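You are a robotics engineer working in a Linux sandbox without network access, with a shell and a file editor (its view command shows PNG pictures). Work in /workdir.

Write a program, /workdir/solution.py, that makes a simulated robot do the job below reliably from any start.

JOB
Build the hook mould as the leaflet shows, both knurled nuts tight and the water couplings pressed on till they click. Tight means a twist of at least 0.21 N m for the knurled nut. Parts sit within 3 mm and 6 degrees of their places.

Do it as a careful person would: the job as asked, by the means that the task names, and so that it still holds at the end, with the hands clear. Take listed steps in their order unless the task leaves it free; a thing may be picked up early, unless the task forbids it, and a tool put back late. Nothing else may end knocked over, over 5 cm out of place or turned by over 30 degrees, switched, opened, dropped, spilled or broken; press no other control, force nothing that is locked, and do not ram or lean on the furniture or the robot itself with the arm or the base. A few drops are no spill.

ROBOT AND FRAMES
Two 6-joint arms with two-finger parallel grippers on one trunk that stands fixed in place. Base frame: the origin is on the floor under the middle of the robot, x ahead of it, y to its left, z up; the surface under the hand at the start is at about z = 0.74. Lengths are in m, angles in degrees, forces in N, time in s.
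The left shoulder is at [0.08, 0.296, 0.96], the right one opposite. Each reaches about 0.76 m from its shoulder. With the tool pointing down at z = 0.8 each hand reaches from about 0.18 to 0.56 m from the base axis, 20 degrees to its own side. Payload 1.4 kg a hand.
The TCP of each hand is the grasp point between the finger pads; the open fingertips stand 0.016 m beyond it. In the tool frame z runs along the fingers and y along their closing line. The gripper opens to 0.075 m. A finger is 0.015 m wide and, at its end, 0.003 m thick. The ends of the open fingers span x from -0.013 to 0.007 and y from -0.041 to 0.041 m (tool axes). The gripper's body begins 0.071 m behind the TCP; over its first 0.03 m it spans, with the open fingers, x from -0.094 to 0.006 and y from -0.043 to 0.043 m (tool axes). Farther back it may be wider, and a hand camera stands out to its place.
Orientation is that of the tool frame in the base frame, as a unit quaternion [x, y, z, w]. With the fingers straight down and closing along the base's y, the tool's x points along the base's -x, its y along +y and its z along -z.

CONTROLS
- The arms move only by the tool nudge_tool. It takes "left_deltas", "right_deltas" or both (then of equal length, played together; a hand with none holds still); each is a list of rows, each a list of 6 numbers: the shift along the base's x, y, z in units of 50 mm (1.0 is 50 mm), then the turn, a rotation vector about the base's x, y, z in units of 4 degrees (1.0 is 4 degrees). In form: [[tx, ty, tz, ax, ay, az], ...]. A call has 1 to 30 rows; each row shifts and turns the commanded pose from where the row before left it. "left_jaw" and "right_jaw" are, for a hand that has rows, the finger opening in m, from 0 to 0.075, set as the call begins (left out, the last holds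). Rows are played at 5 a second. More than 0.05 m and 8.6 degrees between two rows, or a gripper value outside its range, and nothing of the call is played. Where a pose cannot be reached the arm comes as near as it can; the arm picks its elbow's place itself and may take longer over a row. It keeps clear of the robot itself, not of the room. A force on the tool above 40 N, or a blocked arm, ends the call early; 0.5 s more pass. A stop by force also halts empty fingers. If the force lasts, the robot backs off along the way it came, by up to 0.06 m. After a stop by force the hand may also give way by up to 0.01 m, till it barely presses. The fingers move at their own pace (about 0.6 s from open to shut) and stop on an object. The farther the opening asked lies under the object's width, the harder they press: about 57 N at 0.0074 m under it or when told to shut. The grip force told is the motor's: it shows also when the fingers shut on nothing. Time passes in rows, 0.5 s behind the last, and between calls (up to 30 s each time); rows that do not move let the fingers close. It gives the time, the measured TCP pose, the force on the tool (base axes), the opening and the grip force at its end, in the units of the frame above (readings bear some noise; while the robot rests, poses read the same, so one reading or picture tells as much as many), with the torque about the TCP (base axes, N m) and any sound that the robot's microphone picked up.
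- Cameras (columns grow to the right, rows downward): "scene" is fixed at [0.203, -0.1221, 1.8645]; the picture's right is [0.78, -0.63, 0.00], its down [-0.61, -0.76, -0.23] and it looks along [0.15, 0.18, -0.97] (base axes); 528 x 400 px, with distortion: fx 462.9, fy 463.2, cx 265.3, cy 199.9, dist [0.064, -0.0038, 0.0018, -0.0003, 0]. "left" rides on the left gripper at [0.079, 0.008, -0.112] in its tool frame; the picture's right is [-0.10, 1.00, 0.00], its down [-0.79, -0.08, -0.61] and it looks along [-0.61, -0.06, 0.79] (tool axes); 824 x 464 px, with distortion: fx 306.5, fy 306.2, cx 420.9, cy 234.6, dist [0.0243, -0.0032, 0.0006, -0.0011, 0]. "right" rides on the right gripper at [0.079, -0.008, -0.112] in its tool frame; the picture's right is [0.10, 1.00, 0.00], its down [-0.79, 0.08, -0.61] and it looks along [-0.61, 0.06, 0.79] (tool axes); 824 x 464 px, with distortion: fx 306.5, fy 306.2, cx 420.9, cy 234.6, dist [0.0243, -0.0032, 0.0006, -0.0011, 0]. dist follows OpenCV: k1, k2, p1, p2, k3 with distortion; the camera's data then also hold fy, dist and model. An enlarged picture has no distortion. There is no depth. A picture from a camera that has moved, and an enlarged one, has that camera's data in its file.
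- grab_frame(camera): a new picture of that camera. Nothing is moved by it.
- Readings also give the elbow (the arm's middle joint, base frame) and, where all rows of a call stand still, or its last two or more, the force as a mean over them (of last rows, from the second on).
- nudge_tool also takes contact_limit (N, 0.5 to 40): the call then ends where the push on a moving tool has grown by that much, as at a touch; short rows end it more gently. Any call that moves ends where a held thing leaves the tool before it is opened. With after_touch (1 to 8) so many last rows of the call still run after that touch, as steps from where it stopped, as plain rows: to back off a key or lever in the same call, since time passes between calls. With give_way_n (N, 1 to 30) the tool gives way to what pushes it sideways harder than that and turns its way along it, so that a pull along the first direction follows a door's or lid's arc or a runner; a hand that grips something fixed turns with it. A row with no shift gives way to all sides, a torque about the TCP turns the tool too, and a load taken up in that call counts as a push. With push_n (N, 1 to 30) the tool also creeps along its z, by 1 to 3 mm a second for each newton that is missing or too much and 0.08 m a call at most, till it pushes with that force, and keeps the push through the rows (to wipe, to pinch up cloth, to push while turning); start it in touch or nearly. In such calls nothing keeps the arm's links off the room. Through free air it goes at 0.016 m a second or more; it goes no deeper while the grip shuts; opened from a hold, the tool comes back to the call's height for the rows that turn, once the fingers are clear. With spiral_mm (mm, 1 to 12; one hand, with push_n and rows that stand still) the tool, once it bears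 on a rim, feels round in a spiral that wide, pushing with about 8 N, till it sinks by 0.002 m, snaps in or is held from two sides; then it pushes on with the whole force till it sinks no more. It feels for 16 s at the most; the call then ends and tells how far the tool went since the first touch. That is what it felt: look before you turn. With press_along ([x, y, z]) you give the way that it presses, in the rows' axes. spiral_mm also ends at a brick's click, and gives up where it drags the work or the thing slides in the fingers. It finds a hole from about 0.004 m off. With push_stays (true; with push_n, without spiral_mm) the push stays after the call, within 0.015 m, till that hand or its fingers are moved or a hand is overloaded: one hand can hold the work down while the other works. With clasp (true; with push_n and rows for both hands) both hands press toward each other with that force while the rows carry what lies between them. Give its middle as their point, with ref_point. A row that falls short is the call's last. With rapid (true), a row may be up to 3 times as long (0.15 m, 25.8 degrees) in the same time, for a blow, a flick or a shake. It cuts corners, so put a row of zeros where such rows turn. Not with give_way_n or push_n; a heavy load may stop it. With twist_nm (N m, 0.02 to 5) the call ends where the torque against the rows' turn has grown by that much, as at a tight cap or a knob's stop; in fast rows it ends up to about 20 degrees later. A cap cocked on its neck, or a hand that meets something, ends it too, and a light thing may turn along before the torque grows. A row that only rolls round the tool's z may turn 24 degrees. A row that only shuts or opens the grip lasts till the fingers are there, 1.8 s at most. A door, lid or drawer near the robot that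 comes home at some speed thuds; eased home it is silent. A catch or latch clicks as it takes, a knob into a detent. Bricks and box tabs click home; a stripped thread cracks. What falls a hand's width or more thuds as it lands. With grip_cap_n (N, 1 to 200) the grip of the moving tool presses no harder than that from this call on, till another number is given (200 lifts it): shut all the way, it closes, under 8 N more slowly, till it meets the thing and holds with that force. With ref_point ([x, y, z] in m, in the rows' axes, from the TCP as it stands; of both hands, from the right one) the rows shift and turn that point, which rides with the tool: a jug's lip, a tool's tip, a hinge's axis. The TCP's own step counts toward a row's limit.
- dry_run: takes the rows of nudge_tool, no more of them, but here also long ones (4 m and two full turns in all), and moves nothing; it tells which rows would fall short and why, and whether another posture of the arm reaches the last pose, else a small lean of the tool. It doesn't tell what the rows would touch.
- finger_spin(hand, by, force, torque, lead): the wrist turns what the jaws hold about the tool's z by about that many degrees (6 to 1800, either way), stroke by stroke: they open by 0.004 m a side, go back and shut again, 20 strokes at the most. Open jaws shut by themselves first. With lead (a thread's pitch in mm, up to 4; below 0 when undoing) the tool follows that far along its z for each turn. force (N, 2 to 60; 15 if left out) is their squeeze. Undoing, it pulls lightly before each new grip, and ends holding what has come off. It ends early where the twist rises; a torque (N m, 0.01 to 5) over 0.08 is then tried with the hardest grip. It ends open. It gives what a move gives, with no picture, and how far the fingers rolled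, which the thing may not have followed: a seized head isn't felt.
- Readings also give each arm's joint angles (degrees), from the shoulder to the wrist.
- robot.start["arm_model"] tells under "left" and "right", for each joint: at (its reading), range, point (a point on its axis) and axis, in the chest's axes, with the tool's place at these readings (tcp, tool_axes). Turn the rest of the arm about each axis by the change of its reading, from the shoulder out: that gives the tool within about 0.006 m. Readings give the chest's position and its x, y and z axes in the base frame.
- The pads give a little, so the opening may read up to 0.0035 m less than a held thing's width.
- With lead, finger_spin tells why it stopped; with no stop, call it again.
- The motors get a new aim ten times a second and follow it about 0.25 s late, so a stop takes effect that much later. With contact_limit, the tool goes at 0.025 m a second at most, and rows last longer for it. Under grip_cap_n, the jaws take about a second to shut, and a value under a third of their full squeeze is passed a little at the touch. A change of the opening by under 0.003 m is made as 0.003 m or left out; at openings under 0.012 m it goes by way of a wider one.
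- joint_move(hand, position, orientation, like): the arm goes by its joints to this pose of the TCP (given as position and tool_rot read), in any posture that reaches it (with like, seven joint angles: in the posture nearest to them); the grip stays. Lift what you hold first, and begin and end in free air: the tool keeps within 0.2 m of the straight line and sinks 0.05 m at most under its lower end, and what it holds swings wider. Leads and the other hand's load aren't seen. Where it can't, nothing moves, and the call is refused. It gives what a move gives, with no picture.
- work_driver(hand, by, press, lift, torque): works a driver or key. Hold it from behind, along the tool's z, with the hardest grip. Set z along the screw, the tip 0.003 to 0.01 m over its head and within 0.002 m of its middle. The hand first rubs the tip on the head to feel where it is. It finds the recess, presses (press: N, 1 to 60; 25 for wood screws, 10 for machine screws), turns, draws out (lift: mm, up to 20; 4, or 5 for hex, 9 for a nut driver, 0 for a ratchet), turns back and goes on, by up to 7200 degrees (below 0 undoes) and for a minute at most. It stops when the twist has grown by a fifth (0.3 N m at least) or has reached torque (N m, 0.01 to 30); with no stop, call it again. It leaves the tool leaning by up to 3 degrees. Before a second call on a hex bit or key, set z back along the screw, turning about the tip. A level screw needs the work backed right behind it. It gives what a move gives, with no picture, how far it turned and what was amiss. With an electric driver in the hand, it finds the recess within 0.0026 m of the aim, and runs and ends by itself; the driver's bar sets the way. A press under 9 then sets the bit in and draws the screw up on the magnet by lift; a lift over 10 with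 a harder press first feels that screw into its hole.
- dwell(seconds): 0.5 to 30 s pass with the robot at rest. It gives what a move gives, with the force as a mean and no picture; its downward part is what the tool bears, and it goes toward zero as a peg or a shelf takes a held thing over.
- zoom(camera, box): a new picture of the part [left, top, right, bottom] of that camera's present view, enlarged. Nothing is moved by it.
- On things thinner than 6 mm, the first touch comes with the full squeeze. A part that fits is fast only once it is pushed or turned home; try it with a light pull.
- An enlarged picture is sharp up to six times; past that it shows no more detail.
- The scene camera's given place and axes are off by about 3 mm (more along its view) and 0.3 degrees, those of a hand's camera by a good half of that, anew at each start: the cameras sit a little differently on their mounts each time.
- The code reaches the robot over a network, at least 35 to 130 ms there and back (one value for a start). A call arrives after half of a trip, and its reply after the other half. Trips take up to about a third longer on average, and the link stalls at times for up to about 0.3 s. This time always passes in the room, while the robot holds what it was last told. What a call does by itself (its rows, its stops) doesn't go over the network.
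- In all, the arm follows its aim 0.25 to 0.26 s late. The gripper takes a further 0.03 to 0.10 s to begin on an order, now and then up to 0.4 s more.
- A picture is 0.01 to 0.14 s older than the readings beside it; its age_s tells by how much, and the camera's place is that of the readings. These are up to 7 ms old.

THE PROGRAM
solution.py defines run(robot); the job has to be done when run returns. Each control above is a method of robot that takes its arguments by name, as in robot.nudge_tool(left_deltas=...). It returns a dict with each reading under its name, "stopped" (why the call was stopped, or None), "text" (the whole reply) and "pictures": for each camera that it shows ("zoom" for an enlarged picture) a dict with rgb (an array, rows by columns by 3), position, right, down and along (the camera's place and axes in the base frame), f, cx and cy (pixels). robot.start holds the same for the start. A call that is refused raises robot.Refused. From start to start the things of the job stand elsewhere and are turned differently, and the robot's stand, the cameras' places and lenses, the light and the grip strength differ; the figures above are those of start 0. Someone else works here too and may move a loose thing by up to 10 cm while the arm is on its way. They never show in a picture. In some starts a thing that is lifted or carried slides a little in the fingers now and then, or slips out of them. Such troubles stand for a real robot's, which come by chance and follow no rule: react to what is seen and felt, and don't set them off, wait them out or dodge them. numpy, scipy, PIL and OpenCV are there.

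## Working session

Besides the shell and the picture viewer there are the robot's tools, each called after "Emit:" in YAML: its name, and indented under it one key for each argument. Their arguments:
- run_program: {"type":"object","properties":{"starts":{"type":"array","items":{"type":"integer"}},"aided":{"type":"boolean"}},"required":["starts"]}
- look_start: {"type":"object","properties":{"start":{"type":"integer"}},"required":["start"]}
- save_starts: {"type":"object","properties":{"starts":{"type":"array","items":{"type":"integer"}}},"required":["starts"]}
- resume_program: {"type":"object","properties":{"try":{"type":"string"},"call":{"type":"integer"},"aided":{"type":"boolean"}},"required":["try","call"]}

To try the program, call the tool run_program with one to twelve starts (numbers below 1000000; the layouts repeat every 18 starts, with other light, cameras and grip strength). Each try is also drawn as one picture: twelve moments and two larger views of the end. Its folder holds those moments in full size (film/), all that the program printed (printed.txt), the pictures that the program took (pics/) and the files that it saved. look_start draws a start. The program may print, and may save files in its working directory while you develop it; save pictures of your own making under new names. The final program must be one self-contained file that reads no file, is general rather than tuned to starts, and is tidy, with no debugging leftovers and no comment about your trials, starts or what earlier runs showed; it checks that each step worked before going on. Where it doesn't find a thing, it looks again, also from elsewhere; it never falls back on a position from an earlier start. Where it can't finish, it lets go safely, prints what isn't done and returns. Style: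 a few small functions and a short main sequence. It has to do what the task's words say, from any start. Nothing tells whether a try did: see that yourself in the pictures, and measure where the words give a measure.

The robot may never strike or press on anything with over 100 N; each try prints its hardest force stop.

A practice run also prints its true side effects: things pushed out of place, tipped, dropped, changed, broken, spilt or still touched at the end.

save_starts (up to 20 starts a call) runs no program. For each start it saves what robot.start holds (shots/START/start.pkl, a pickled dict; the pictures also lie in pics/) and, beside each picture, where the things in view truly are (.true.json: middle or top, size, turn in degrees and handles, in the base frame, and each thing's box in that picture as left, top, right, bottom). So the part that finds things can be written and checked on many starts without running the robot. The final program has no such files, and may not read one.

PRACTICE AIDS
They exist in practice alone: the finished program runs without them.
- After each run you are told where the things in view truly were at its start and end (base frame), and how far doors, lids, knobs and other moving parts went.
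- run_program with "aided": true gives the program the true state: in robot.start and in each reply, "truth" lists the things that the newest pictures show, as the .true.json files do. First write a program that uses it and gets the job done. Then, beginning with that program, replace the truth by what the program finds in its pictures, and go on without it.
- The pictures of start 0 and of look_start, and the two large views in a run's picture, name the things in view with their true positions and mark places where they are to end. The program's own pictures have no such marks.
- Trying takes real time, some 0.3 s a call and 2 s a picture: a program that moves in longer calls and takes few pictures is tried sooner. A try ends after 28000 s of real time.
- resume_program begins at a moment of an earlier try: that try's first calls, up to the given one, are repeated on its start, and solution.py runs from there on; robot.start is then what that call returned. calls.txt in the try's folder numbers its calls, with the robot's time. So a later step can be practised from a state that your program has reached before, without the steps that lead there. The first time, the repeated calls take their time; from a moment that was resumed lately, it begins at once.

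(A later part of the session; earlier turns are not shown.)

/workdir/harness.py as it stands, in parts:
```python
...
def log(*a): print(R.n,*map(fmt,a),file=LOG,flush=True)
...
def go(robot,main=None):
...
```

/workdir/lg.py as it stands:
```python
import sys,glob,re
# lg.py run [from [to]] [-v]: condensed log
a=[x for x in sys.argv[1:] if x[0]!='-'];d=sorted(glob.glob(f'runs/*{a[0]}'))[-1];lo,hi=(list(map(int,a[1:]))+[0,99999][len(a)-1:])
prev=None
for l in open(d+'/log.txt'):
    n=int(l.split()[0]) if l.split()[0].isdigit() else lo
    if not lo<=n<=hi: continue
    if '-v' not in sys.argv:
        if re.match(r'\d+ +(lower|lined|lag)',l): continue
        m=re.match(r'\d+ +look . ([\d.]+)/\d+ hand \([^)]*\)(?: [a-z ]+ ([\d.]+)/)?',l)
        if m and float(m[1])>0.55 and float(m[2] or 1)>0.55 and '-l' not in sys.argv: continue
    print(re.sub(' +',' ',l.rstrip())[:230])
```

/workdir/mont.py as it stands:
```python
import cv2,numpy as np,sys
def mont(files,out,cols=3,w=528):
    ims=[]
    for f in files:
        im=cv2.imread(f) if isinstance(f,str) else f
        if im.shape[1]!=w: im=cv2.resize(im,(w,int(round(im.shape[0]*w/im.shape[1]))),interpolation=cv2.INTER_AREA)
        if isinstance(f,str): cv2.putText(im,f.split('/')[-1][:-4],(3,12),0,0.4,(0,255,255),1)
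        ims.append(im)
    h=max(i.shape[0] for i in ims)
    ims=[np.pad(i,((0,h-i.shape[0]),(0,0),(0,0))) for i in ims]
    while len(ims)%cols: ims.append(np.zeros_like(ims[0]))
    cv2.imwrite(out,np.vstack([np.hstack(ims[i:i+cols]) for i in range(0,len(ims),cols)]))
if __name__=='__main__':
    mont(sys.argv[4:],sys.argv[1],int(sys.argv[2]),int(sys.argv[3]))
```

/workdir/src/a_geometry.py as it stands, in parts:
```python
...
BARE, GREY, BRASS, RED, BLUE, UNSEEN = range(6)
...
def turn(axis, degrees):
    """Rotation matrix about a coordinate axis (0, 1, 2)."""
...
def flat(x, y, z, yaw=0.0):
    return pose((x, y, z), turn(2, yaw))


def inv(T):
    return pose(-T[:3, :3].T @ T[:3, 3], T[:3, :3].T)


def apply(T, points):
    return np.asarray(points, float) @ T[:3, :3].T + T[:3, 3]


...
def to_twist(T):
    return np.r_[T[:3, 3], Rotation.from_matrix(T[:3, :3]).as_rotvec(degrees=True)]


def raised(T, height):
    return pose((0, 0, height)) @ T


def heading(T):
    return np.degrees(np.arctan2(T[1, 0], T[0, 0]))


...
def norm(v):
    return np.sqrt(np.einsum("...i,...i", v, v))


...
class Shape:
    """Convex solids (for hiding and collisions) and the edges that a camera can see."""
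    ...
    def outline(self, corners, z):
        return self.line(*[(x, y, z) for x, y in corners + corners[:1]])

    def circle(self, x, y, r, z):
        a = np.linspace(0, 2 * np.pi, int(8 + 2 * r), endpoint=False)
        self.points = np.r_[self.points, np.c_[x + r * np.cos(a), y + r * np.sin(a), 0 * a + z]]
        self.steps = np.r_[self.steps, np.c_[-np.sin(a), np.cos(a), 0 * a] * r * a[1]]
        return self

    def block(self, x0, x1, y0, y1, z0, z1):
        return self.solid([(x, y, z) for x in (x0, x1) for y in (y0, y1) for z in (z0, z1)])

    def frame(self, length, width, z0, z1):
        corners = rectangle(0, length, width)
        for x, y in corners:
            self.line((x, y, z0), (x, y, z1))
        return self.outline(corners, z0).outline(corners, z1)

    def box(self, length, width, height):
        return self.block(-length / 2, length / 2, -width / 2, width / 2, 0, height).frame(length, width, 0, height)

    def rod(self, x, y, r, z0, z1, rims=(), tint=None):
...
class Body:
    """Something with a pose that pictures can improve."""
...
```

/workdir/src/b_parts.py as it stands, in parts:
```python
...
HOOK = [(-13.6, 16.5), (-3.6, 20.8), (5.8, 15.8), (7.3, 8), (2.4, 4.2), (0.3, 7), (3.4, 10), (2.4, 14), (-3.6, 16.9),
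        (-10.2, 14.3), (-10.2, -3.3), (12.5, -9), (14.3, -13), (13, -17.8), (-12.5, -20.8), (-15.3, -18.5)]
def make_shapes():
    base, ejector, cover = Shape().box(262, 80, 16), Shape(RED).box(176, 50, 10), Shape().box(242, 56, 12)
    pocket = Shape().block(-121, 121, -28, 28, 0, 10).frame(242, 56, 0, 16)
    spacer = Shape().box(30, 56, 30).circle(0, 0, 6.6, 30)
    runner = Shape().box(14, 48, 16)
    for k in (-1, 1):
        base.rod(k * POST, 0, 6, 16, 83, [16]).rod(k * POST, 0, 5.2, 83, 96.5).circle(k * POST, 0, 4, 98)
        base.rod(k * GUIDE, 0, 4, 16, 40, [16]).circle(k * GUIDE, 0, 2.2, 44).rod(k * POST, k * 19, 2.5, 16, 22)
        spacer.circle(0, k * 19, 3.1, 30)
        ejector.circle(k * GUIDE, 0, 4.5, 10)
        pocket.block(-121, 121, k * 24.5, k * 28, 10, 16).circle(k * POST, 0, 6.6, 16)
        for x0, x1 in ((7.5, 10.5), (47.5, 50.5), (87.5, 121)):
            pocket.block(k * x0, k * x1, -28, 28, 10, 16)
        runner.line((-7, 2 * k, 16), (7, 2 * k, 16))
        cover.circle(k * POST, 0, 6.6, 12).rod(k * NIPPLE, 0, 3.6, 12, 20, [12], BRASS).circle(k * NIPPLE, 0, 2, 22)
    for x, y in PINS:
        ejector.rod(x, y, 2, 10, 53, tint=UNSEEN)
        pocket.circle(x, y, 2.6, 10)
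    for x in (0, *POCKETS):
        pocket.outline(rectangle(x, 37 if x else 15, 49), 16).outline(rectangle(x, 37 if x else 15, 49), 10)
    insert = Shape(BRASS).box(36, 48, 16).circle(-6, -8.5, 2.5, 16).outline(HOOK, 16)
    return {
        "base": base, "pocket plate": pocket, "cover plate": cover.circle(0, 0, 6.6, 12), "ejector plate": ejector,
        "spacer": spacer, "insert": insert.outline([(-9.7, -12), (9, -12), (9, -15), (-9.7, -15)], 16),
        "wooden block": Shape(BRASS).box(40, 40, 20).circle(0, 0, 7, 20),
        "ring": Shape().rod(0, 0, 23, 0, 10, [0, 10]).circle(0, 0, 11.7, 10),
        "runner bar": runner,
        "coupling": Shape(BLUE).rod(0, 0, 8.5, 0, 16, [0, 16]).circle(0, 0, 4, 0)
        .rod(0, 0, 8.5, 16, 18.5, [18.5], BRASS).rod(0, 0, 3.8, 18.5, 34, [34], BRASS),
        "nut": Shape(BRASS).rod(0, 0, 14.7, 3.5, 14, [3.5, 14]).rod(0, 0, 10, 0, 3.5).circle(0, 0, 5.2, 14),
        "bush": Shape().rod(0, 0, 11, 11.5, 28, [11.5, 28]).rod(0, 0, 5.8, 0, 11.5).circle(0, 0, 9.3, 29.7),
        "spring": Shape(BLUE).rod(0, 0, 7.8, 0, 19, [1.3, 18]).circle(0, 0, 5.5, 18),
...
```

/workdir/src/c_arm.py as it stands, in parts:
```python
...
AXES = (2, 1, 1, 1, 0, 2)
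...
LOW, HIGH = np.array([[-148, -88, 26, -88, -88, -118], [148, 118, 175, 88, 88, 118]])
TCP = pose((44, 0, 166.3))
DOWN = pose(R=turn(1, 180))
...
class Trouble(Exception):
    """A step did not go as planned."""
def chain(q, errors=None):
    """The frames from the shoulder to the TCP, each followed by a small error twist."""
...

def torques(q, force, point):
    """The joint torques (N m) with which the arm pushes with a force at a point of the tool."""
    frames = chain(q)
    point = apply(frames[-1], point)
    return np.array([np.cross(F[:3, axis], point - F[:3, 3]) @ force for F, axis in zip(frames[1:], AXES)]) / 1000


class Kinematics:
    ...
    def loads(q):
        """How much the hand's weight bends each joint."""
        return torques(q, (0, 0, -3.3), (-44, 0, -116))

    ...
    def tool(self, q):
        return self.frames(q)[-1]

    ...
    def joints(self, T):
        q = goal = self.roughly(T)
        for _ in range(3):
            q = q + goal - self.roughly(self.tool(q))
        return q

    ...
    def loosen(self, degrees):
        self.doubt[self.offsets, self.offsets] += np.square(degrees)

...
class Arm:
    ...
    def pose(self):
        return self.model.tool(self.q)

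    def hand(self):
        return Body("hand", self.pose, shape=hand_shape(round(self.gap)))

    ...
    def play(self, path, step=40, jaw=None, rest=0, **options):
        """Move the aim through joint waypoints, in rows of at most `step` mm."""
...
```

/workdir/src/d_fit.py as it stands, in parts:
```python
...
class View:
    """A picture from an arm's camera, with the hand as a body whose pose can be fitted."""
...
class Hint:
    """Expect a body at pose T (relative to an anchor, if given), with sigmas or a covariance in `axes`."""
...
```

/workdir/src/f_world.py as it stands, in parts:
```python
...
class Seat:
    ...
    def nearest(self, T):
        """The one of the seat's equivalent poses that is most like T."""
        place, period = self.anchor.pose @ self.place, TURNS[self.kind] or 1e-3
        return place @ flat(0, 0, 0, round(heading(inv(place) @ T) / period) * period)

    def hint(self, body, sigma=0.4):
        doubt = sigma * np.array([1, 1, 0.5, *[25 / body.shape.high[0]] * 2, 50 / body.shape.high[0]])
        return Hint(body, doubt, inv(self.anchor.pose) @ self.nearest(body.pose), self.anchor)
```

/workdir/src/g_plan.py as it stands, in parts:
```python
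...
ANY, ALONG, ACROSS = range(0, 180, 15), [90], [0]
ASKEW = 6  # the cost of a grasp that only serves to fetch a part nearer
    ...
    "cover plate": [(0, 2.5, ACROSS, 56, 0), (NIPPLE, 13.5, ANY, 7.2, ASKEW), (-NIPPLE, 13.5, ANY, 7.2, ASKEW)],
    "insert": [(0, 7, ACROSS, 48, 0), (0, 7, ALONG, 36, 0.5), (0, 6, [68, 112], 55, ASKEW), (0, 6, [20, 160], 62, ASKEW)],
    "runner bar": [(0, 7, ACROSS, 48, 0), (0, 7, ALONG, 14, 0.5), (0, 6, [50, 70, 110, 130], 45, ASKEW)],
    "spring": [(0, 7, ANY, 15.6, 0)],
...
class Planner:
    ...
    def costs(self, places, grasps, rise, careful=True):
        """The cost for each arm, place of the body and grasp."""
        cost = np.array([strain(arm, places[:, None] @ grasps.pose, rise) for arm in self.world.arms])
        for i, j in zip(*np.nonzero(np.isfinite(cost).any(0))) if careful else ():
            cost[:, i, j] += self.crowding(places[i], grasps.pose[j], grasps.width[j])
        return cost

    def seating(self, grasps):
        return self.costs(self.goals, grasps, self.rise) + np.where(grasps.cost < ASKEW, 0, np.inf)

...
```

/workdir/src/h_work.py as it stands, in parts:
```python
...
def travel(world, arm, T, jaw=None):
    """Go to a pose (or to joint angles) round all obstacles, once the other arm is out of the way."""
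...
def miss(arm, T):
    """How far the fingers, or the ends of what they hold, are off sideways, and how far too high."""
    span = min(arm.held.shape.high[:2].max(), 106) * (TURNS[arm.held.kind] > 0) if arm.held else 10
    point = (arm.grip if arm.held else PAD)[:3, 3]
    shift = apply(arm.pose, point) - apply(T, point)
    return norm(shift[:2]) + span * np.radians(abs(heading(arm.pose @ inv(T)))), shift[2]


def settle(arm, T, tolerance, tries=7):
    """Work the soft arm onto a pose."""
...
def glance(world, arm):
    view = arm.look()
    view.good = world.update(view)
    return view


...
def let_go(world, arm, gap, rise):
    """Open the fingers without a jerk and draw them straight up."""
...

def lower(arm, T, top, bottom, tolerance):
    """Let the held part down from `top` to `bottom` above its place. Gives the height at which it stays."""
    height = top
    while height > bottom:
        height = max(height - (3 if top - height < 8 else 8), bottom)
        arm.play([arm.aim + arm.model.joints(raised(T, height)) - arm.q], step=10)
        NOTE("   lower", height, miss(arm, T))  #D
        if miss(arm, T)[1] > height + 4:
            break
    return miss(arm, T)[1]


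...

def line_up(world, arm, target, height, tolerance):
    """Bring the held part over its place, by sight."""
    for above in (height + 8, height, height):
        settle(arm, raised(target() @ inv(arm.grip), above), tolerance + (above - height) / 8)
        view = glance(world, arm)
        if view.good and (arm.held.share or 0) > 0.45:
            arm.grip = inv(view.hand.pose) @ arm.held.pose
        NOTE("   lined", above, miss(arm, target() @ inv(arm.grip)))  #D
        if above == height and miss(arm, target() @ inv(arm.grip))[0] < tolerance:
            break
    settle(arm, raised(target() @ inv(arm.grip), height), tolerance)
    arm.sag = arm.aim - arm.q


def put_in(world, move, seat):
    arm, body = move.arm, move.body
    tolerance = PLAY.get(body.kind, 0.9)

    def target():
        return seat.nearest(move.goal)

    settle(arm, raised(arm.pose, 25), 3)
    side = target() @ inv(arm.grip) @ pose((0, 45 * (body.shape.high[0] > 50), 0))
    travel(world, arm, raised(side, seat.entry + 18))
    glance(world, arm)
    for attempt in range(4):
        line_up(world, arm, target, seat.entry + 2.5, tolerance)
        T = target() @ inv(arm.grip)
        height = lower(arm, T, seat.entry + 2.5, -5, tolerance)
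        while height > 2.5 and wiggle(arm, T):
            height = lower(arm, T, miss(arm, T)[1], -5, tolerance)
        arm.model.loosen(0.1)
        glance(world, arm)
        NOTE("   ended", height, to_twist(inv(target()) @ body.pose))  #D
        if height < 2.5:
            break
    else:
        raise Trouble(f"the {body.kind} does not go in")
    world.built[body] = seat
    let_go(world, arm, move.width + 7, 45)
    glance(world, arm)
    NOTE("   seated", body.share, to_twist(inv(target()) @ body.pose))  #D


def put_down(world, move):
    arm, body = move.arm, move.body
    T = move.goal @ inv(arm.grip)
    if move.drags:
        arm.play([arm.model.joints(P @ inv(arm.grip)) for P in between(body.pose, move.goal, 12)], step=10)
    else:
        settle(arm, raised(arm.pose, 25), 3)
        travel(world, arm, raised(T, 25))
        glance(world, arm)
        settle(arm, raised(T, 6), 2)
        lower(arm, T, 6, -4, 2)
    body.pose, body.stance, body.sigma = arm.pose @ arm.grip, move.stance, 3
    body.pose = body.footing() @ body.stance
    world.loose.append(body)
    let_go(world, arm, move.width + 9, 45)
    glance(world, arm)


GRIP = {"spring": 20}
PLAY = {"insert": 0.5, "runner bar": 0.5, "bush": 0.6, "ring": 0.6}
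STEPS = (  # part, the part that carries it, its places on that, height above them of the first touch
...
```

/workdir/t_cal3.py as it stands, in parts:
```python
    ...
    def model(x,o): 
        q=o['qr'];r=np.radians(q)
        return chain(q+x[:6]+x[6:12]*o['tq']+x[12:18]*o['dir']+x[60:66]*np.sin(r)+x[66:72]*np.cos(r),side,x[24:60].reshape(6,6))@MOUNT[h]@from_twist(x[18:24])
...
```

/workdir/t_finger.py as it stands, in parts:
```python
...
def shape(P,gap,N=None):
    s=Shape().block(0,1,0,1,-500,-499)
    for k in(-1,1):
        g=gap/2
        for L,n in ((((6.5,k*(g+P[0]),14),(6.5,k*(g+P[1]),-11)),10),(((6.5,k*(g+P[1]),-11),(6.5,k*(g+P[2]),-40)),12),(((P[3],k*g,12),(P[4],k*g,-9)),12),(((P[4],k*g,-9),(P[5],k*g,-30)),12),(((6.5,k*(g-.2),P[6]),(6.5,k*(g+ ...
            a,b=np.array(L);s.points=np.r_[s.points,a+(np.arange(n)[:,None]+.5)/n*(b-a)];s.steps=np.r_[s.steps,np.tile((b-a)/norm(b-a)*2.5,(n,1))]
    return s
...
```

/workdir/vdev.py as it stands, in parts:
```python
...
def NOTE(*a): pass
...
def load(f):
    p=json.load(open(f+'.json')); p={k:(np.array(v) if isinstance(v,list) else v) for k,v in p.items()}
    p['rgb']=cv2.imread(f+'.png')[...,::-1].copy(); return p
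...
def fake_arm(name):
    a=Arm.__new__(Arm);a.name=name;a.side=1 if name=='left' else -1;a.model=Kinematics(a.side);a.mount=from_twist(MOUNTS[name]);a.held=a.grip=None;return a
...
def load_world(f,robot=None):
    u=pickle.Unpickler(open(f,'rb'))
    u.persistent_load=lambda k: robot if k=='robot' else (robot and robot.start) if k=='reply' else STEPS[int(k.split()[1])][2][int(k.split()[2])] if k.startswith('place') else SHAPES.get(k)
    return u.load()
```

```bash
cd /workdir; grep -v "look\|lag" runs/021_start0/log.txt | cut -c1-200
```

```text
466 resume runs/018_start0/w_466.pkl
476 sag (0.2 -0.5 0.1 -0.4 0.1 0.4) (26.4 36.6 111.3 32.4 -2.6 27.7)
477 F (0.0 0.0 -3.0) read (-0.3 0.7 1.2) dq (-0.0 0.0 0.1 -0.6 0.3 0.1) tip (2.3 0.1 -0.8)
478 F (0.0 0.0 -6.0) read (0.7 0.9 5.1) dq (0.1 -0.0 0.2 -0.8 0.6 0.2) tip (2.4 0.0 -1.1)
479 F (0.0 0.0 -12.0) read (-0.3 0.4 10.6) dq (0.2 -0.1 0.4 -1.0 0.9 0.2) tip (2.5 -0.4 -1.1)
480 F (0.0 0.0 -20.0) read (0.2 -0.1 18.8) dq (0.0 -0.1 0.4 -1.1 1.0 0.2) tip (3.2 -1.5 -1.7)
481 F (4.0 0.0 -20.0) read (-7.4 -0.9 21.3) dq (0.3 -0.1 0.5 -1.6 1.7 0.2) tip (5.0 -0.8 -2.1)
482 F (-4.0 0.0 -20.0) read (3.7 1.3 16.3) dq (0.6 -0.3 1.0 -1.0 1.4 0.2) tip (-1.2 -2.1 -1.9)
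483 F (0.0 4.0 -20.0) read (-2.5 -3.7 20.7) dq (0.3 -0.5 1.2 -2.2 0.4 0.2) tip (2.0 2.1 -1.8)
484 F (0.0 -4.0 -20.0) read (-2.3 5.2 18.8) dq (0.6 -0.3 0.8 -1.5 2.4 0.1) tip (3.4 -3.2 -2.0)
485 F (0.0 0.0 -20.0) read (-2.4 0.8 19.1) dq (0.6 -0.4 0.9 -1.6 2.0 0.2) tip (3.3 -1.4 -1.6)
486 F (0.0 0.0 -10.0) read (-0.4 0.9 8.7) dq (0.4 -0.5 0.9 -1.6 1.5 0.2) tip (3.1 -1.2 -1.1)
487 F (2.0 0.0 -10.0) read (-5.2 -0.8 8.9) dq (0.3 -0.3 0.6 -1.4 1.5 0.2) tip (4.2 -0.8 -1.2)
488 F (4.0 0.0 -10.0) read (-6.3 -1.4 10.2) dq (0.3 -0.3 0.6 -1.6 1.6 0.2) tip (5.1 -0.4 -1.2)
489 F (6.0 0.0 -10.0) read (-9.2 -1.7 12.4) dq (0.4 -0.4 0.7 -2.0 1.8 0.3) tip (6.0 -0.2 -1.3)
490 F (8.0 0.0 -10.0) read (-11.2 -1.2 11.9) dq (0.5 -0.7 1.0 -2.7 2.1 0.1) tip (7.5 0.1 -1.1)
491 F (0.0 0.0 -10.0) read (-2.2 -0.6 8.7) dq (0.5 -0.6 1.1 -2.0 1.8 -0.0) tip (3.8 -1.0 -1.2)
492 F (0.0 0.0 -2.0) read (-1.3 1.4 -0.5) dq (0.4 -0.6 0.7 -1.4 0.8 0.3) tip (3.3 1.7 0.7)
503 sag (0.2 1.5 -0.1 -0.3 -0.6 0.3) (-8.9 45.5 103.0 -7.1 -5.4 -6.0)
504 F (0.0 0.0 -3.0) read (-2.4 -0.2 7.4) dq (-0.0 0.0 -0.3 0.7 0.1 0.0) tip (-0.9 -0.5 -0.4)
505 F (0.0 0.0 -6.0) read (-2.1 0.5 9.8) dq (0.0 0.1 -0.3 0.9 0.3 0.0) tip (-1.7 -0.3 -1.2)
506   ! nudge_tool stopped in row 10 (right hand): the arm was blocked (hand on something outside); the commanded pose is now the measured one right joints allow a turn about the tool's z of: [120.0, 
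506 END cpu 1.21
```

```bash
cd /workdir; cat > solution.py <<'EOF'
import sys
sys.path.insert(0,'/workdir')
import harness
from harness import *
K=np.radians([80,80,80,8,7,7])
def main(w):
    arm=w.arms[1]
    for tilt,xy,rest in ((12,(570,-380),0),(40,(600,-350),0),(12,(570,-380),None),(40,(600,-350),None)):
        H=lambda z:flat(*xy,TABLE+z)@pose(R=turn(1,180-tilt))@pose((0,0,-16))
        arm.aim=arm.q;travel(w,arm,H(30),jaw=0);glance(w,arm);settle(arm,H(3),1);sag=arm.aim-arm.q
        arm.play([arm.model.joints(H(-2))+sag],step=8,rest=2);q0=arm.q;log('sag',sag,q0)
        tip=lambda:apply(arm.pose,(0,0,16))-apply(arm.model.tool(q0),(0,0,16))
        try:
          if rest is None:
            for n in (10,20,30):
                arm.play([],rest=15,push_n=n,press_along=[0,0,-1]);log('push',n,np.array(arm.reply['right_ft_force']),'tip',tip(),arm.reply['text'][:300].split('\n')[0])
                arm.play([],rest=3);log('after',np.array(arm.reply['right_ft_force']),'tip',tip())
          else:
            for F in range(4,37,4):
                aim=q0+sag+torques(q0,(0,0,-F),(0,0,16))/K;d=to_twist(inv(chain(arm.q)[-1])@chain(aim)[-1])
                log('F',F,'dev',float(norm(d[:3])),float(norm(d[3:])),aim-arm.q)
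                arm.play([aim],step=30,rest=rest)
                log('   read',np.array(arm.reply['right_ft_force']),'tip',tip())
        except Trouble as t: log('after stop',np.array(arm.reply['right_ft_force']),tip())
        arm.play([arm.q]);arm.play([arm.model.joints(H(70))]);log('lag',arm.aim-arm.q)
def run(robot): harness.go(robot,main)
EOF
```

```text
(no output)
```

Emit:
resume_program:
  try: "018_start0"
  call: 466

```text
start 0: the program ran to its end; ended at 625 s after 60 calls; force stops 0; side effects: none; picture: runs/022_start0/film.png
truly, at the start (base frame, m): mould base middle [0.41, 0.09, 0.789], turned -90.0 degrees; spacer block middle [0.553, 0.272, 0.755], turned -82.0 degrees; return spring middle [0.323, 0.286, 0.75], turned 169.0 degrees; spacer block middle [0.257, -0.043, 0.755], turned -83.0 degrees; return spring middle [0.36, -0.1, 0.75], turned 154.0 degrees; ejector plate middle [0.536, 0.145, 0.767], turned 124.0 degrees; pocket plate middle [0.561, 0.487, 0.748], turned 45.0 degrees; cavity insert middle [0.254, 0.304, 0.748], turned 38.0 degrees; cavity insert middle [0.38, 0.305, 0.748], turned 118.0 degrees; cavity insert middle [0.423, -0.173, 0.748], turned -179.0 degrees; cavity insert middle [0.296, -0.221, 0.748], turned -155.0 degrees; runner bar middle [0.299, 0.178, 0.748], turned 143.0 degrees; cover plate middle [0.502, -0.186, 0.751], turned -91.0 degrees; sprue bush middle [0.239, 0.085, 0.755], turned 87.0 degrees; locating ring middle [0.375, -0.343, 0.745], turned -124.0 degrees; knurled nut middle [0.347, 0.475, 0.747], turned -21.0 degrees
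truly, at the end (base frame, m): mould base middle [0.41, 0.09, 0.789], turned -90.0 degrees; spacer block middle [0.41, -0.016, 0.771], turned -90.0 degrees; spacer block middle [0.409, 0.196, 0.771], turned -90.0 degrees; ejector plate middle [0.41, 0.09, 0.783], turned 90.0 degrees; pocket plate middle [0.41, 0.09, 0.794], turned -90.0 degrees; cavity insert middle [0.41, 0.061, 0.808], turned -89.0 degrees; cavity insert middle [0.41, 0.159, 0.806], turned 89.0 degrees; cavity insert middle [0.41, 0.119, 0.805], turned 90.0 degrees; cavity insert middle [0.41, 0.021, 0.807], turned -90.0 degrees; runner bar middle [0.408, 0.09, 0.807], turned 90.0 degrees; cover plate middle [0.502, -0.186, 0.751], turned -91.0 degrees; sprue bush middle [0.239, 0.085, 0.755], turned 87.0 degrees; locating ring middle [0.375, -0.343, 0.745], turned -124.0 degrees; knurled nut middle [0.347, 0.475, 0.747], turned -21.0 degrees; water coupling middle [0.47, 0.259, 0.749], turned 169.0 degrees; knurled nut middle [0.58, -0.123, 0.747], turned -83.0 degrees
```

```bash
cd /workdir; grep -v "look\|  lag" runs/022_start0/log.txt | cut -c1-300
```

```text
466 resume runs/018_start0/w_466.pkl
472 sag (0.0 0.0 0.2 0.1 -0.4 -0.3) (-11.8 59.4 66.2 43.6 -3.7 -9.9)
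472 F 4 dev 18.79 2.59 (0.0 1.4 0.9 0.3 -0.3 -0.4)
473    read (-3.8 0.5 4.5) tip (-0.6 -1.0 -0.7)
473 F 8 dev 34.44 4.61 (0.2 2.6 1.7 0.3 -0.1 -0.4)
474    read (2.9 0.2 11.6) tip (-0.9 -1.1 -1.2)
474 F 12 dev 50.18 6.79 (0.2 4.0 2.2 0.7 -0.0 -0.3)
475    read (0.5 0.6 13.4) tip (-1.4 -0.8 -1.7)
475 F 16 dev 65.67 9.07 (0.1 5.5 2.3 1.3 0.1 -0.4)
476    read (-2.6 0.2 16.1) tip (-1.9 -1.0 -2.2)
476 F 20 dev 81.12 10.91 (0.2 6.6 3.5 0.9 0.2 -0.4)
477    read (1.8 -0.5 20.6) tip (-2.2 -1.3 -2.7)
477 F 24 dev 96.66 12.96 (0.2 7.8 4.3 0.9 0.3 -0.4)
478    read (-1.3 1.5 24.3) tip (-2.7 -0.8 -3.4)
478 F 28 dev 111.64 15.16 (0.1 9.2 4.6 1.4 0.3 -0.5)
479    read (-0.6 0.6 26.2) tip (-5.2 -1.0 -5.4)
479 F 32 dev 124.51 16.61 (0.2 10.1 5.7 0.8 0.6 -0.3)
480    read (1.4 2.1 30.4) tip (-7.6 -0.1 -10.1)
480 F 36 dev 135.06 18.48 (0.0 11.3 5.5 1.7 0.4 -0.6)
481   ! nudge_tool stopped in row 1 (right hand): the arm was blocked (hand on something outside); the commanded pose is now the measured one right joints allow a turn about the tool's z of: [130.0, -110.0] | stops so far: 1 | stopped in row 1 (right hand): the arm was blocked (hand on something out
481 after stop (1.8 -0.1 1.2) (-0.6 -1.7 -0.1)
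483 lag (0.2 -0.5 -2.6 1.1 -0.1 0.3)
488 sag (0.0 1.0 0.1 -0.4 -0.3 -0.0) (-9.0 45.4 103.2 -7.4 -5.8 -6.1)
488 F 4 dev 41.75 6.59 (0.0 2.4 1.0 3.2 0.1 -0.1)
489    read (0.6 0.5 3.8) tip (-0.1 0.1 -0.2)
489 F 8 dev 74.69 12.17 (-0.2 3.8 2.2 6.2 -0.1 -0.2)
490    read (1.7 -0.1 7.8) tip (-1.2 -0.5 -1.7)
490 F 12 dev 105.48 17.93 (-0.1 5.1 2.9 9.9 0.3 -0.1)
491    read (2.4 0.4 11.8) tip (-3.7 -0.0 -3.2)
491 F 16 dev 134.38 23.26 (-0.1 6.5 3.7 13.1 0.5 -0.1)
492   ! nudge_tool stopped in row 2 (right hand): the arm was blocked (hand on something outside); the commanded pose is now the measured one right joints allow a turn about the tool's z of: [120.0, -110.0] | stops so far: 2 | stopped in row 2 (right hand): the arm was blocked (hand on something out
492 after stop (0.4 0.0 0.5) (5.9 -1.7 3.4)
494 lag (-0.2 -0.6 -0.6 -1.6 -0.4 0.0)
500 sag (0.0 1.1 0.0 -1.2 0.5 -0.0) (-12.3 59.8 65.3 44.6 -3.8 -10.1)
501 push 10 (-3.9 1.7 10.1) tip (0.2 0.0 -0.8) time_s: 584.6
502 after (-4.6 2.0 9.8) tip (0.2 0.0 -0.8)
503 push 20 (-7.6 2.6 19.3) tip (-0.2 -0.5 -2.1) time_s: 589.6
504 after (-7.0 2.8 18.9) tip (-0.2 -0.5 -2.1)
505 push 30 (-9.2 2.1 29.0) tip (-0.0 -0.4 -3.5) time_s: 594.5
506 after (-9.2 2.4 29.5) tip (-0.0 -0.4 -3.5)
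508 lag (0.1 -5.3 -5.5 10.4 0.3 0.1)
518 sag (0.4 1.9 0.0 -1.1 -0.4 0.3) (-9.5 45.8 102.6 -7.1 -5.4 -6.2)
519 push 10 (-9.6 0.5 12.1) tip (-0.0 0.1 0.2) time_s: 611.5
520 after (-8.7 -0.1 12.3) tip (-0.0 0.1 0.2)
521 push 20 (-16.1 1.2 21.7) tip (0.0 -0.3 -0.7) time_s: 616.4
522 after (-16.2 1.0 21.8) tip (0.0 -0.3 -0.7)
523 push 30 (-23.3 2.7 30.2) tip (0.2 -0.4 -1.6) time_s: 621.3
524 after (-22.1 2.8 29.8) tip (0.2 -0.4 -1.6)
526 lag (0.1 -3.8 -1.9 5.1 -0.0 -0.1)
526 END cpu 1.49
```

```bash
cd /workdir
python3 - <<'EOF'
import re
def sub(f,a,b):
    s=open(f).read();assert a in s,(f,a);open(f,'w').write(s.replace(a,b))
sub('src/a_geometry.py','''    def box(self, length, width, height):
        return self.block(-length / 2, length / 2, -width / 2, width / 2, 0, height).frame(length, width, 0, height)
''','''    def box(self, length, width, height, bevel=0.0):
        x, y = length / 2 - bevel, width / 2 - bevel
        return self.block(-x, x, -y, y, bevel, height - bevel).frame(2 * x, 2 * y, bevel, height - bevel)
''')
s=open('src/b_parts.py').read()
s=re.sub(r'HOOK = .*?\]\n\n','''HOOK = [(-13.3, 16.9), (-3.4, 20.7), (6, 17), (7.7, 6.7), (2.5, 3.6), (0.4, 6.4), (3.5, 8.6), (2.4, 13.9), (-3.5, 16.3),
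        (-9.8, 13.8), (-9.9, -3.9), (13, -9.5), (14.9, -12.5), (14.6, -16.5), (12, -19.3), (-12.5, -21.3), (-15.3, -19.2)]

''',s,1,re.S)
s=s.replace('Shape(BRASS).box(36, 48, 16).circle(-6, -8.5, 2.5, 16).outline(HOOK, 16)','Shape(BRASS).box(36, 48, 16, 0.35).circle(-6.1, -8.4, 2.55, 16).outline(HOOK, 16.1)')
s=s.replace('[(-9.7, -12), (9, -12), (9, -15), (-9.7, -15)], 16)','[(-9.3, -12.5), (9.4, -13.1), (9.4, -15.6), (-9.3, -15.3)], 16.1)')
s=s.replace('Shape().box(14, 48, 16)','Shape().box(14, 48, 16, 0.35)').replace('Shape().box(30, 56, 30)','Shape().box(30, 56, 30, 0.35)')
open('src/b_parts.py','w').write(s)
sub('src/c_arm.py','''def torques(q, force, point):
    """The joint torques (N m) with which the arm pushes with a force at a point of the tool."""
    frames = chain(q)
    point = apply(frames[-1], point)
    return np.array([np.cross(F[:3, axis], point - F[:3, 3]) @ force for F, axis in zip(frames[1:], AXES)]) / 1000
''','''def leverage(q, point):
    """The joint torques (N m) for each unit of force at a point of the tool, and of torque (base axes)."""
    frames = chain(q)
    point = apply(frames[-1], point)
    return np.array([np.r_[np.cross(F[:3, i], point - F[:3, 3]) / 1000, F[:3, i]] for F, i in zip(frames[1:], AXES)])
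''')
sub('src/c_arm.py','return torques(q, (0, 0, -3.3), (-44, 0, -116))','return -3.3 * leverage(q, (-44, 0, -116))[:, 2]')
sub('src/c_arm.py','TCP = pose','STIFFNESS = np.radians([80, 80, 80, 8, 7, 7])\nTCP = pose')
EOF
cat > t_refit.py <<'EOF'
# refit logged views of a run with the present shapes; prints the held body's shift against the logged fit
from vdev import *
d=sorted(glob.glob(f'runs/*{sys.argv[1]}'))[-1];L={int(l.split()[0]):l for l in open(d+'/log.txt') if ' look ' in l}
for v in pickle.load(open(d+'/views.pkl','rb')):
    if v['held'] is None or v['bodies'][v['held']][0] not in sys.argv[2:]: continue
    a=fake_arm(v['arm']);a.q,a.gap,a.mount=v['q'],v['gap'],v['mount'];V=View(load(d+'/'+v['file'][:-4]),a);V.hand.pose=v['hand']
    B=[Body(*b) for b in v['bodies']];h=B[v['held']];p=h.pose.copy();B=[b for b in B if b is h or b.kind in('base','pocket plate')]
    r=fit([V],B,[Hint(V.hand,(3,3,3,1,1,1),V.hand.pose),Hint(h,(3,3,3,1,1,1),p)],[V.hand],reaches=(5,3,2,2))
    t=np.array(L[v['n']].split('true(')[1].split(')')[0].split(),float)
    print(v['n'],h.kind,f'{r.share[h]:.2f}','old',t,'new',t[:3]-(h.pose-p)[:3,3],round(t[3]-heading(h.pose@inv(p)),1),'hand',to_twist(inv(v['hand'])@V.hand.pose)[:3])
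EOF
python3 t_refit.py 018_start0 insert "runner bar"
```

```text
249 insert 0.68 old [-0.1  1.9  1.1  0.9 -0.4] new [-0.51  0.88  0.03] 0.1 hand [-0.05 -0.15  0.27]
253 insert 0.70 old [0.4 1.5 0.9 1.1 0.8] new [-0.13  0.51 -0.37] 0.5 hand [-0.09  0.02  0.24]
261 insert 0.72 old [0.  0.9 1.4 0.9 0.6] new [-0.44 -0.22 -0.1 ] 0.3 hand [-0.04 -0.15  0.24]
267 insert 0.69 old [0.3 0.7 1.4 1.3 0.9] new [-0.52 -0.86 -0.84] 0.1 hand [-0.06 -0.14  0.15]
291 insert 0.71 old [-0.5 -1.2  0.9  0.7  0.8] new [-1.04 -0.16 -0.53] 0.6 hand [-0.05 -0.09 -0.2 ]
296 insert 0.73 old [-0.4 -0.9  1.2  0.6  0.5] new [-0.85  0.27 -0.26] 0.3 hand [-0.    0.09 -0.09]
302 insert 0.71 old [-0.4 -1.3  1.4  0.   0.7] new [-0.83  0.08 -0.22] -0.1 hand [ 0.02  0.19 -0.05]
305 insert 0.71 old [ 0.4 -1.2  2.   0.   0.7] new [-0.1   0.32  0.31] -0.0 hand [-0.    0.15 -0.09]
318 insert 0.73 old [ 0.3 -0.8  1.6  0.2  0.3] new [-0.44  0.8  -0.29] 0.6 hand [0.03 0.09 0.13]
338 insert 0.79 old [-0.2  1.8  1.1 -1.3 -0.4] new [ 0.35 -0.11  0.17] -0.2 hand [-0.1  -0.11  0.23]
342 insert 0.77 old [ 0.2  1.1  0.7 -1.1 -0. ] new [ 0.71 -0.47 -0.07] -0.4 hand [-0.06 -0.17  0.3 ]
350 insert 0.76 old [-0.1  2.   0.7 -1.1 -0.3] new [0.31 0.46 0.05] -0.5 hand [-0.11 -0.18  0.46]
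358 insert 0.78 old [ 0.1  2.2  0.9 -1.1  0.8] new [0.54 0.51 0.16] -0.5 hand [-0.12 -0.21  0.45]
372 insert 0.74 old [-0.4  1.7  0.9 -1.1 -0.1] new [ 0.07 -0.36 -0.02] -0.5 hand [-0.02 -0.13  0.18]
397 insert 0.67 old [-0.   1.5  0.1 -0.  -0.4] new [0.24 2.5  0.11] 0.4 hand [-0.12 -0.13  0.29]
399 insert 0.59 old [-0.4  0.3  0.9 -0.7 -0.6] new [-0.13  2.42  1.31] -0.5 hand [-0.98 -0.16  1.65]
407 insert 0.64 old [-0.1  0.5  0.6 -0.2 -0.2] new [-0.39  2.3   0.87] -0.5 hand [-0.45  0.12  0.55]
409 insert 0.64 old [-0.1  0.4 -0.1 -0.2 -0.4] new [0.33 0.89 0.38] 0.2 hand [-0.17 -0.11  1.21]
425 insert 0.58 old [-0.1  1.7  0.3  0.1  0.4] new [ 0.52  2.16 -0.11] -0.6 hand [-0.18  0.06 -0.21]
443 runner bar 0.67 old [-0.2  0.6  1.6  0.3 -0.2] new [0.12 1.7  1.55] 0.2 hand [ 0.02 -0.16 -0.27]
445 runner bar 0.69 old [ 0.1 -0.4  1.4 -0.8 -0.1] new [0.31 0.25 0.54] -0.7 hand [ 0.03 -0.16 -0.72]
453 runner bar 0.65 old [ 0.  -0.8  1.2 -0.3 -0.3] new [ 0.38 -0.43  0.21] -1.7 hand [ 0.32 -0.18 -0.94]
456 runner bar 0.76 old [-0.6 -0.5  1.3 -0.1 -0.2] new [-0.48 -0.14 -0.24] 0.1 hand [ 0.27 -0.01 -1.48]
462 runner bar 0.72 old [-0.6 -0.4  1.4  0.   0.6] new [-0.19 -1.17 -0.67] 0.3 hand [ 0.39 -0.21 -1.03]<stdin>:11: DeprecationWarning: 'count' is passed as positional argument
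```

```bash
cd /workdir; python3 - <<'EOF'
import re
def sub(f,a,b):
    s=open(f).read();assert a in s,(f,a);open(f,'w').write(s.replace(a,b))
def cut(f,a,b,new):
    s=open(f).read();i=s.index(a);j=s.index(b,i);open(f,'w').write(s[:i]+new+s[j:])
cut('src/h_work.py','def lower(','def line_up(','''def lower(arm, T, top, bottom):
    """Let the held part down from `top` to `bottom` above its place. Gives the height at which it stays."""
    height = top
    while height > bottom:
        height = max(height - (3 if top - height < 8 else 8), bottom)
        arm.play([arm.aim + arm.model.joints(raised(T, height)) - arm.q], step=10)
        NOTE("   lower", height, miss(arm, T))  #D
        if miss(arm, T)[1] > height + 4:
            break
    return miss(arm, T)[1]


def bear(arm, T, loads, step=25):
    """Lean on what is touched, over the pose T, with one load (force and torque in base axes) after another."""
    q = arm.model.joints(raised(T, miss(arm, T)[1]))
    give = leverage(q, arm.grip[:3, 3] if arm.held else (0, 0, 16)) / STIFFNESS[:, None]
    arm.play([q + arm.sag + give @ load for load in np.reshape(loads, (-1, 6))], step)
    return miss(arm, T)


def circling(arm, side, down):
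    """Loads that press down while they push round in a circle and twist to and fro."""
    twist = side * 0.07 * bool(arm.held and TURNS[arm.held.kind])
    return [(side * np.cos(a), side * np.sin(a), -down, 0, 0, twist * np.sin(2.5 * a)) for a in np.arange(17) * np.pi / 4]


def rub(arm, T):
    """Rub the held part round on what stops it, ever harder, till it sinks or slides too far."""
    start = bear(arm, T, (0, 0, -2.5, 0, 0, 0))[1]
    for side in (0.8, 1.1, 1.4, 1.8, 2.3, 3, 4):
        aside, height = bear(arm, T, circling(arm, side, 2.5))
        NOTE("   rub", side, aside, height)  #D
        if height < start - 2 or aside > 4 + side:
            break
    return bear(arm, T, (0, 0, -2.5, 0, 0, 0))[1] < start - 2


def press(arm, T, force):
    for down in np.linspace(0, force, 4)[1:]:
        NOTE("   press", down, bear(arm, T, circling(arm, 1.5, down)))  #D
    return bear(arm, T, (0, 0, 0, 0, 0, 0))[1]


''')
cut('src/h_work.py','    for attempt in range(4):','def put_down','''    for attempt in range(4):
        line_up(world, arm, target, seat.entry + 2.5, tolerance)
        T = target() @ inv(arm.grip)
        height = lower(arm, T, seat.entry + 2.5, -4)
        while height > 1 and rub(arm, T):
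            height = lower(arm, T, miss(arm, T)[1], -4)
        if height < 4:
            height = press(arm, T, PRESS.get(body.kind, 6))
        arm.model.loosen(0.1)
        glance(world, arm)
        NOTE("   ended", height, seat.rise(body), to_twist(inv(target()) @ body.pose))  #D
        if height < 3 and seat.rise(body) < 2.5:
            break
    else:
        raise Trouble(f"the {body.kind} does not go in")
    world.built[body], body.sigma = seat, 2
    let_go(world, arm, move.width + 7, 45)
    glance(world, arm)
    NOTE("   seated", body.share, seat.rise(body), to_twist(inv(target()) @ body.pose))  #D
    body.sigma = 0.2


''')
sub('src/h_work.py','lower(arm, T, 6, -4, 2)','lower(arm, T, 6, -4)')
sub('src/h_work.py','GRIP = {"spring": 20}','GRIP = {"spring": 20}\nPRESS = {"insert": 20, "runner bar": 15, "spring": 3, "bush": 15, "ring": 15}')
cut('src/f_world.py','    def hint(self, body, sigma','        return Hint(body, doubt, inv(self','''    def rise(self, body):
        """How far the body's highest corner stands above its place."""
        T = inv(self.nearest(body.pose)) @ body.pose
        return T[2, 3] + np.abs(T[2, :2]) @ body.shape.high[:2]

    def hint(self, body):
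        size = body.shape.high[:2].max()
        doubt = 0.4, 0.4, body.sigma, 50 * body.sigma / size, 50 * body.sigma / size, 20 / size
''')
sub('src/g_plan.py','''        return self.costs(self.goals, grasps, self.rise) + np.where(grasps.cost < ASKEW, 0, np.inf)''','''        slant = 1 + (self.goals[:, None] @ grasps.pose)[..., 2, 2]
        return self.costs(self.goals, grasps, self.rise) + 12 * slant + np.where(grasps.cost < ASKEW, 0, np.inf)''')
sub('src/g_plan.py','"insert": [(0, 7, ACROSS, 48, 0), (0, 7, ALONG, 36, 0.5)','"insert": [(0, 8.5, ACROSS, 48, 0), (0, 8.5, ALONG, 36, 1.5)')
sub('src/g_plan.py','"runner bar": [(0, 7, ACROSS, 48, 0), (0, 7, ALONG, 14, 0.5)','"runner bar": [(0, 8.5, ACROSS, 48, 0), (0, 8.5, ALONG, 14, 1.5)')
sub('vdev.py','    return u.load()','''    w=u.load()
    for b in w.built: b.sigma=min(b.sigma,0.2)
    return w''')
EOF
cat > plain.py <<'EOF'
import sys
sys.path.insert(0,'/workdir')
import harness
def run(robot): harness.go(robot)
EOF
cp plain.py solution.py; echo runs/018_start0/w_238.pkl > tmp/resume.txt
```

```text
(no output)
```

Emit:
resume_program:
  try: "018_start0"
  call: 238
  aided: true

```text
start 0: the program ran to its end; ended at 753 s after 309 calls; force stops 0; side effects: none; picture: runs/023_start0/film.png
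truly, at the start (base frame, m): mould base middle [0.41, 0.09, 0.789], turned -90.0 degrees; spacer block middle [0.553, 0.272, 0.755], turned -82.0 degrees; return spring middle [0.323, 0.286, 0.75], turned 169.0 degrees; spacer block middle [0.257, -0.043, 0.755], turned -83.0 degrees; return spring middle [0.36, -0.1, 0.75], turned 154.0 degrees; ejector plate middle [0.536, 0.145, 0.767], turned 124.0 degrees; pocket plate middle [0.561, 0.487, 0.748], turned 45.0 degrees; cavity insert middle [0.254, 0.304, 0.748], turned 38.0 degrees; cavity insert middle [0.38, 0.305, 0.748], turned 118.0 degrees; cavity insert middle [0.423, -0.173, 0.748], turned -179.0 degrees; cavity insert middle [0.296, -0.221, 0.748], turned -155.0 degrees; runner bar middle [0.299, 0.178, 0.748], turned 143.0 degrees; cover plate middle [0.502, -0.186, 0.751], turned -91.0 degrees; sprue bush middle [0.239, 0.085, 0.755], turned 87.0 degrees; locating ring middle [0.375, -0.343, 0.745], turned -124.0 degrees; knurled nut middle [0.347, 0.475, 0.747], turned -21.0 degrees
truly, at the end (base frame, m): mould base middle [0.41, 0.09, 0.789], turned -90.0 degrees; spacer block middle [0.41, -0.016, 0.771], turned -90.0 degrees; return spring middle [0.41, 0.139, 0.776], turned 6.0 degrees; spacer block middle [0.41, 0.196, 0.771], turned -90.0 degrees; ejector plate middle [0.41, 0.09, 0.783], turned 90.0 degrees; pocket plate middle [0.41, 0.09, 0.794], turned -90.0 degrees; cavity insert middle [0.41, 0.061, 0.804], turned -90.0 degrees; cavity insert middle [0.41, 0.119, 0.805], turned 90.0 degrees; cavity insert middle [0.41, 0.02, 0.804], turned -90.0 degrees; runner bar middle [0.317, 0.113, 0.747], turned -119.0 degrees; cover plate middle [0.502, -0.186, 0.751], turned -91.0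 degrees; sprue bush middle [0.239, 0.085, 0.755], turned 87.0 degrees; locating ring middle [0.375, -0.343, 0.745], turned -124.0 degrees; knurled nut middle [0.347, 0.475, 0.747], turned -21.0 degrees; water coupling middle [0.47, 0.259, 0.749], turned 169.0 degrees; knurled nut middle [0.58, -0.123, 0.747], turned -83.0 degrees
547 stopped in row 6 (left hand): the held thing left the tool; the commanded pose is now the measured one
```

```bash
cd /workdir; python3 lg.py 023_start0 | cut -c1-190
```

```text
238 resume runs/018_start0/w_238.pkl
238 MARK insert t=0 cpu=1
238 PLAN left insert (370.8 314.0) cost 0.33 w 48 tilt 0 to (409.4 168.8) tilt 0
286 rub 0.80 0.87 4.07
287 rub 1.10 1.21 3.85
288 rub 1.40 1.16 3.96
289 rub 1.80 2.38 3.99
290 rub 2.30 2.25 3.56
291 rub 3 2.77 3.77
292 rub 4 3.53 3.09
294 press 6.67 (1.7 2.1)
295 press 13.33 (2.0 -0.8)
296 press 20.00 (2.6 -2.3)
298 ended 0.02 0.48 (-0.3 0.1 0.1 -0.2 0.9 0.4)
302 seated 0.76 1.79 (0.5 -0.1 1.6 0.2 0.3 0.5)
302 MARK insert t=371 cpu=5
302 PLAN left insert (245.6 303.5) cost 0.55 w 48 tilt 10 to (415.2 70.9) tilt 10
312 ! nudge_tool None left hand out of reach, approached as far as the arm can: row 1 (row 1: the arm would meet the robot's body; short by 0.003 m and 0.0 degrees) | left joints allow a tur
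313 ! nudge_tool None left hand out of reach, approached as far as the arm can: row 1 (row 1: the arm would meet the robot's body; short by 0.003 m and 0.0 degrees) | left joints allow a tur
346 rub 0.80 1.82 11.00
352 rub 0.80 0.73 4.41
353 rub 1.10 1.16 4.33
354 rub 1.40 1.42 4.22
355 rub 1.80 2.34 4.33
356 rub 2.30 2.62 4.25
357 rub 3 2.90 3.93
358 rub 4 3.54 3.53
360 ended 4.29 3.60 (-0.1 0.7 3.4 -0.1 -0.6 -0.4)
383 rub 0.80 0.96 4.77
384 rub 1.10 0.81 4.76
385 rub 1.40 0.95 4.07
386 rub 1.80 1.42 4.17
387 rub 2.30 1.02 4.37
388 rub 3 3.64 3.78
389 rub 4 4.02 3.59
391 press 6.67 (1.4 2.6)
392 press 13.33 (0.9 0.4)
393 press 20.00 (0.5 -2.3)
395 ended 0.40 0.27 (0.3 0.4 0.1 -0.0 -0.6 0.5)
399 seated 0.79 1.96 (-0.5 0.2 0.7 -1.6 2.0 -0.4)
399 MARK insert t=523 cpu=10
399 PLAN right insert (319.3 -218.0) cost 0.95 w 48 tilt 10 to (418.8 31.2) tilt 10
411 look r 0.51/876 hand (1.4 0.1 3.3 -0.1 -0.1 0.0) insert 0.74/178 true(-0.7 -1.7 -1.3 0.4 0.3) spacer:0.30 insert:0.33 wooden block:0.33 coupling:0.10
436 rub 0.80 2.25 2.19
437 rub 1.10 2.36 2.06
438 rub 1.40 2.86 1.69
439 rub 1.80 2.81 1.01
440 rub 2.30 3.19 0.88
441 rub 3 3.61 1.04
442 rub 4 3.44 -0.39
446 press 6.67 (2.4 -1.2)
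447 press 13.33 (2.3 -2.5)
448 press 20.00 (2.2 -3.4)
450 ended -0.46 0.12 (0.2 0.4 -0.0 -0.0 0.4 -0.1)
454 seated 0.74 1.29 (0.4 0.2 0.5 -0.8 1.5 0.5)
454 MARK insert t=616 cpu=14
454 PLAN right insert (444.1 -162.4) cost 3.75 w 48 tilt 0 to (292.0 -47.3) stage tilt 0
479 MARK insert t=644 cpu=16
479 PLAN left insert (292.1 -47.5) cost 0.37 w 48 tilt 0 to (412.2 128.5) tilt 0
520 rub 0.80 1.02 3.49
521 rub 1.10 1.30 3.69
522 rub 1.40 1.26 3.68
523 rub 1.80 2.31 3.80
524 rub 2.30 1.46 3.88
525 rub 3 2.94 3.28
526 rub 4 2.87 3.17
528 press 6.67 (1.5 2.4)
529 press 13.33 (2.2 0.4)
530 press 20.00 (2.9 -2.0)
532 ended 1.22 0.80 (-0.5 0.3 0.6 0.2 0.4 0.1)
536 seated 0.77 1.94 (0.2 0.1 1.5 -0.1 -1.3 0.9)
536 MARK runner bar t=739 cpu=19
536 PLAN left runner bar (296.1 181.5) cost 0.62 w 48 tilt 10 to (414.1 100.5) tilt 10
547 ! nudge_tool stopped in row 6 (left hand): the held thing left the tool; the commanded pose is now the measured one left joints allow a turn about the tool's z of: [100.0, -140.0] | hear
547 PRINT stopped in row 6 (left hand): the held thing left the tool; the commanded pose is now the measured one
547 END cpu 20.30
```

```bash
cd /workdir; python3 lg.py 023_start0 536 -v -l | cut -c1-400; tail -5 runs/018_start0/log.txt | cut -c1-500; grep "left the" runs/023_start0/log.txt | head -1; ls runs/023_start0/film; python3 - <<'EOF'
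from vdev import *
for r in('023','018'):
  for x in pickle.load(open(f'runs/{r}_start0/ft.pkl','rb'))[-4:]: print(x[0],x[1],(pose((60,300 if x[1]=='left' else -300,960))@chain(x[3])[-1])[:3,3],x[4],x[6])
EOF
```

```text
536 look l 0.76/1109 hand (-2.1 -1.0 -0.8 0.0 -0.2 0.2) insert 0.77/138 true(-0.1 -0.7 -0.5 -0.9 -0.3)
536 seated 0.77 1.94 (0.2 0.1 1.5 -0.1 -1.3 0.9)
536 MARK runner bar t=739 cpu=19
536 PLAN left runner bar (296.1 181.5) cost 0.62 w 48 tilt 10 to (414.1 100.5) tilt 10
538 look l 0.69/824 hand (-0.0 -0.0 0.0 -0.0 0.1 0.1) runner bar 0.69/71 true(0.9 -0.4 0.2 -0.6 0.0)
541 look l 0.61/493 hand (0.6 0.3 0.2 -0.0 0.1 -0.0) runner bar 0.61/80 true(0.7 -0.5 0.2 -0.7 0.0)
544 look l 0.63/457 hand (0.1 0.5 0.2 -0.1 0.1 -0.1) runner bar 0.60/83 true(0.5 -1.0 0.2 -0.8 0.0)
547 ! nudge_tool stopped in row 6 (left hand): the held thing left the tool; the commanded pose is now the measured one left joints allow a turn about the tool's z of: [100.0, -140.0] | heard: thud | stopped in row 6 (left hand): 
547 PRINT stopped in row 6 (left hand): the held thing left the tool; the commanded pose is now the measured one
547 END cpu 20.30
471   look r 0.63/430 hand (-0.1 0.2 0.0 0.0 0.1 -0.1) cover plate 0.81/131 true(-0.4 -0.0 1.0 0.4 0.0) insert:0.37 runner bar:0.40
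478   look r 0.61/323 hand (-0.4 0.4 0.8 -0.0 0.0 -0.2) cover plate 0.80/132 true(-0.0 0.4 1.0 0.3 0.0) pocket plate:0.41 insert:0.41 insert:0.30
481   ! nudge_tool stopped in row 5 (right hand): the held thing left the tool; the commanded pose is now the measured one right joints allow a turn about the tool's z of: [200.0, -30.0] | stopped in row 5 (right hand): the held thing left the tool; the commanded pose is now the measured one
481 PRINT stopped in row 5 (right hand): the held thing left the tool; the commanded pose is now the measured one
481 END cpu 43.49
547   ! nudge_tool stopped in row 6 (left hand): the held thing left the tool; the commanded pose is now the measured one left joints allow a turn about the tool's z of: [100.0, -140.0] | heard: thud | stopped in row 6 (left hand): the held thing left the tool; the commanded pose is now the measured one
00_277s.png
01_308s.png
02_326s.png
03_365s.png
04_406s.png
05_455s.png
06_482s.png
07_537s.png
08_602s.png
09_668s.png
10_705s.png
11_753s.png
542 left [298.1 176.8 765.1] [-1.0, 1.2, 1.2] None
543 left [298.3 176.8 764.8] [0.8, -0.6, 3.2] None
545 left [296.2 177.8 785.3] [0.7, 0.4, -3.4] runner bar
546 left [299.3 176.6 789.6] [1.3, -0.8, -2.2] runner bar
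476 right [ 503.9 -186.7  757.6] [-1.5, 0.1, 0.6] None
477 right [ 504.1 -187.   757.9] [-0.3, -0.2, 0.6] None
479 right [ 491.1 -188.1  762.9] [4.9, 0.5, -7.0] cover plate
480 right [ 502.7 -188.7  782.9] [-3.4, 0.2, -4.9] cover plate
```

View /workdir/runs/023_start0/film.png

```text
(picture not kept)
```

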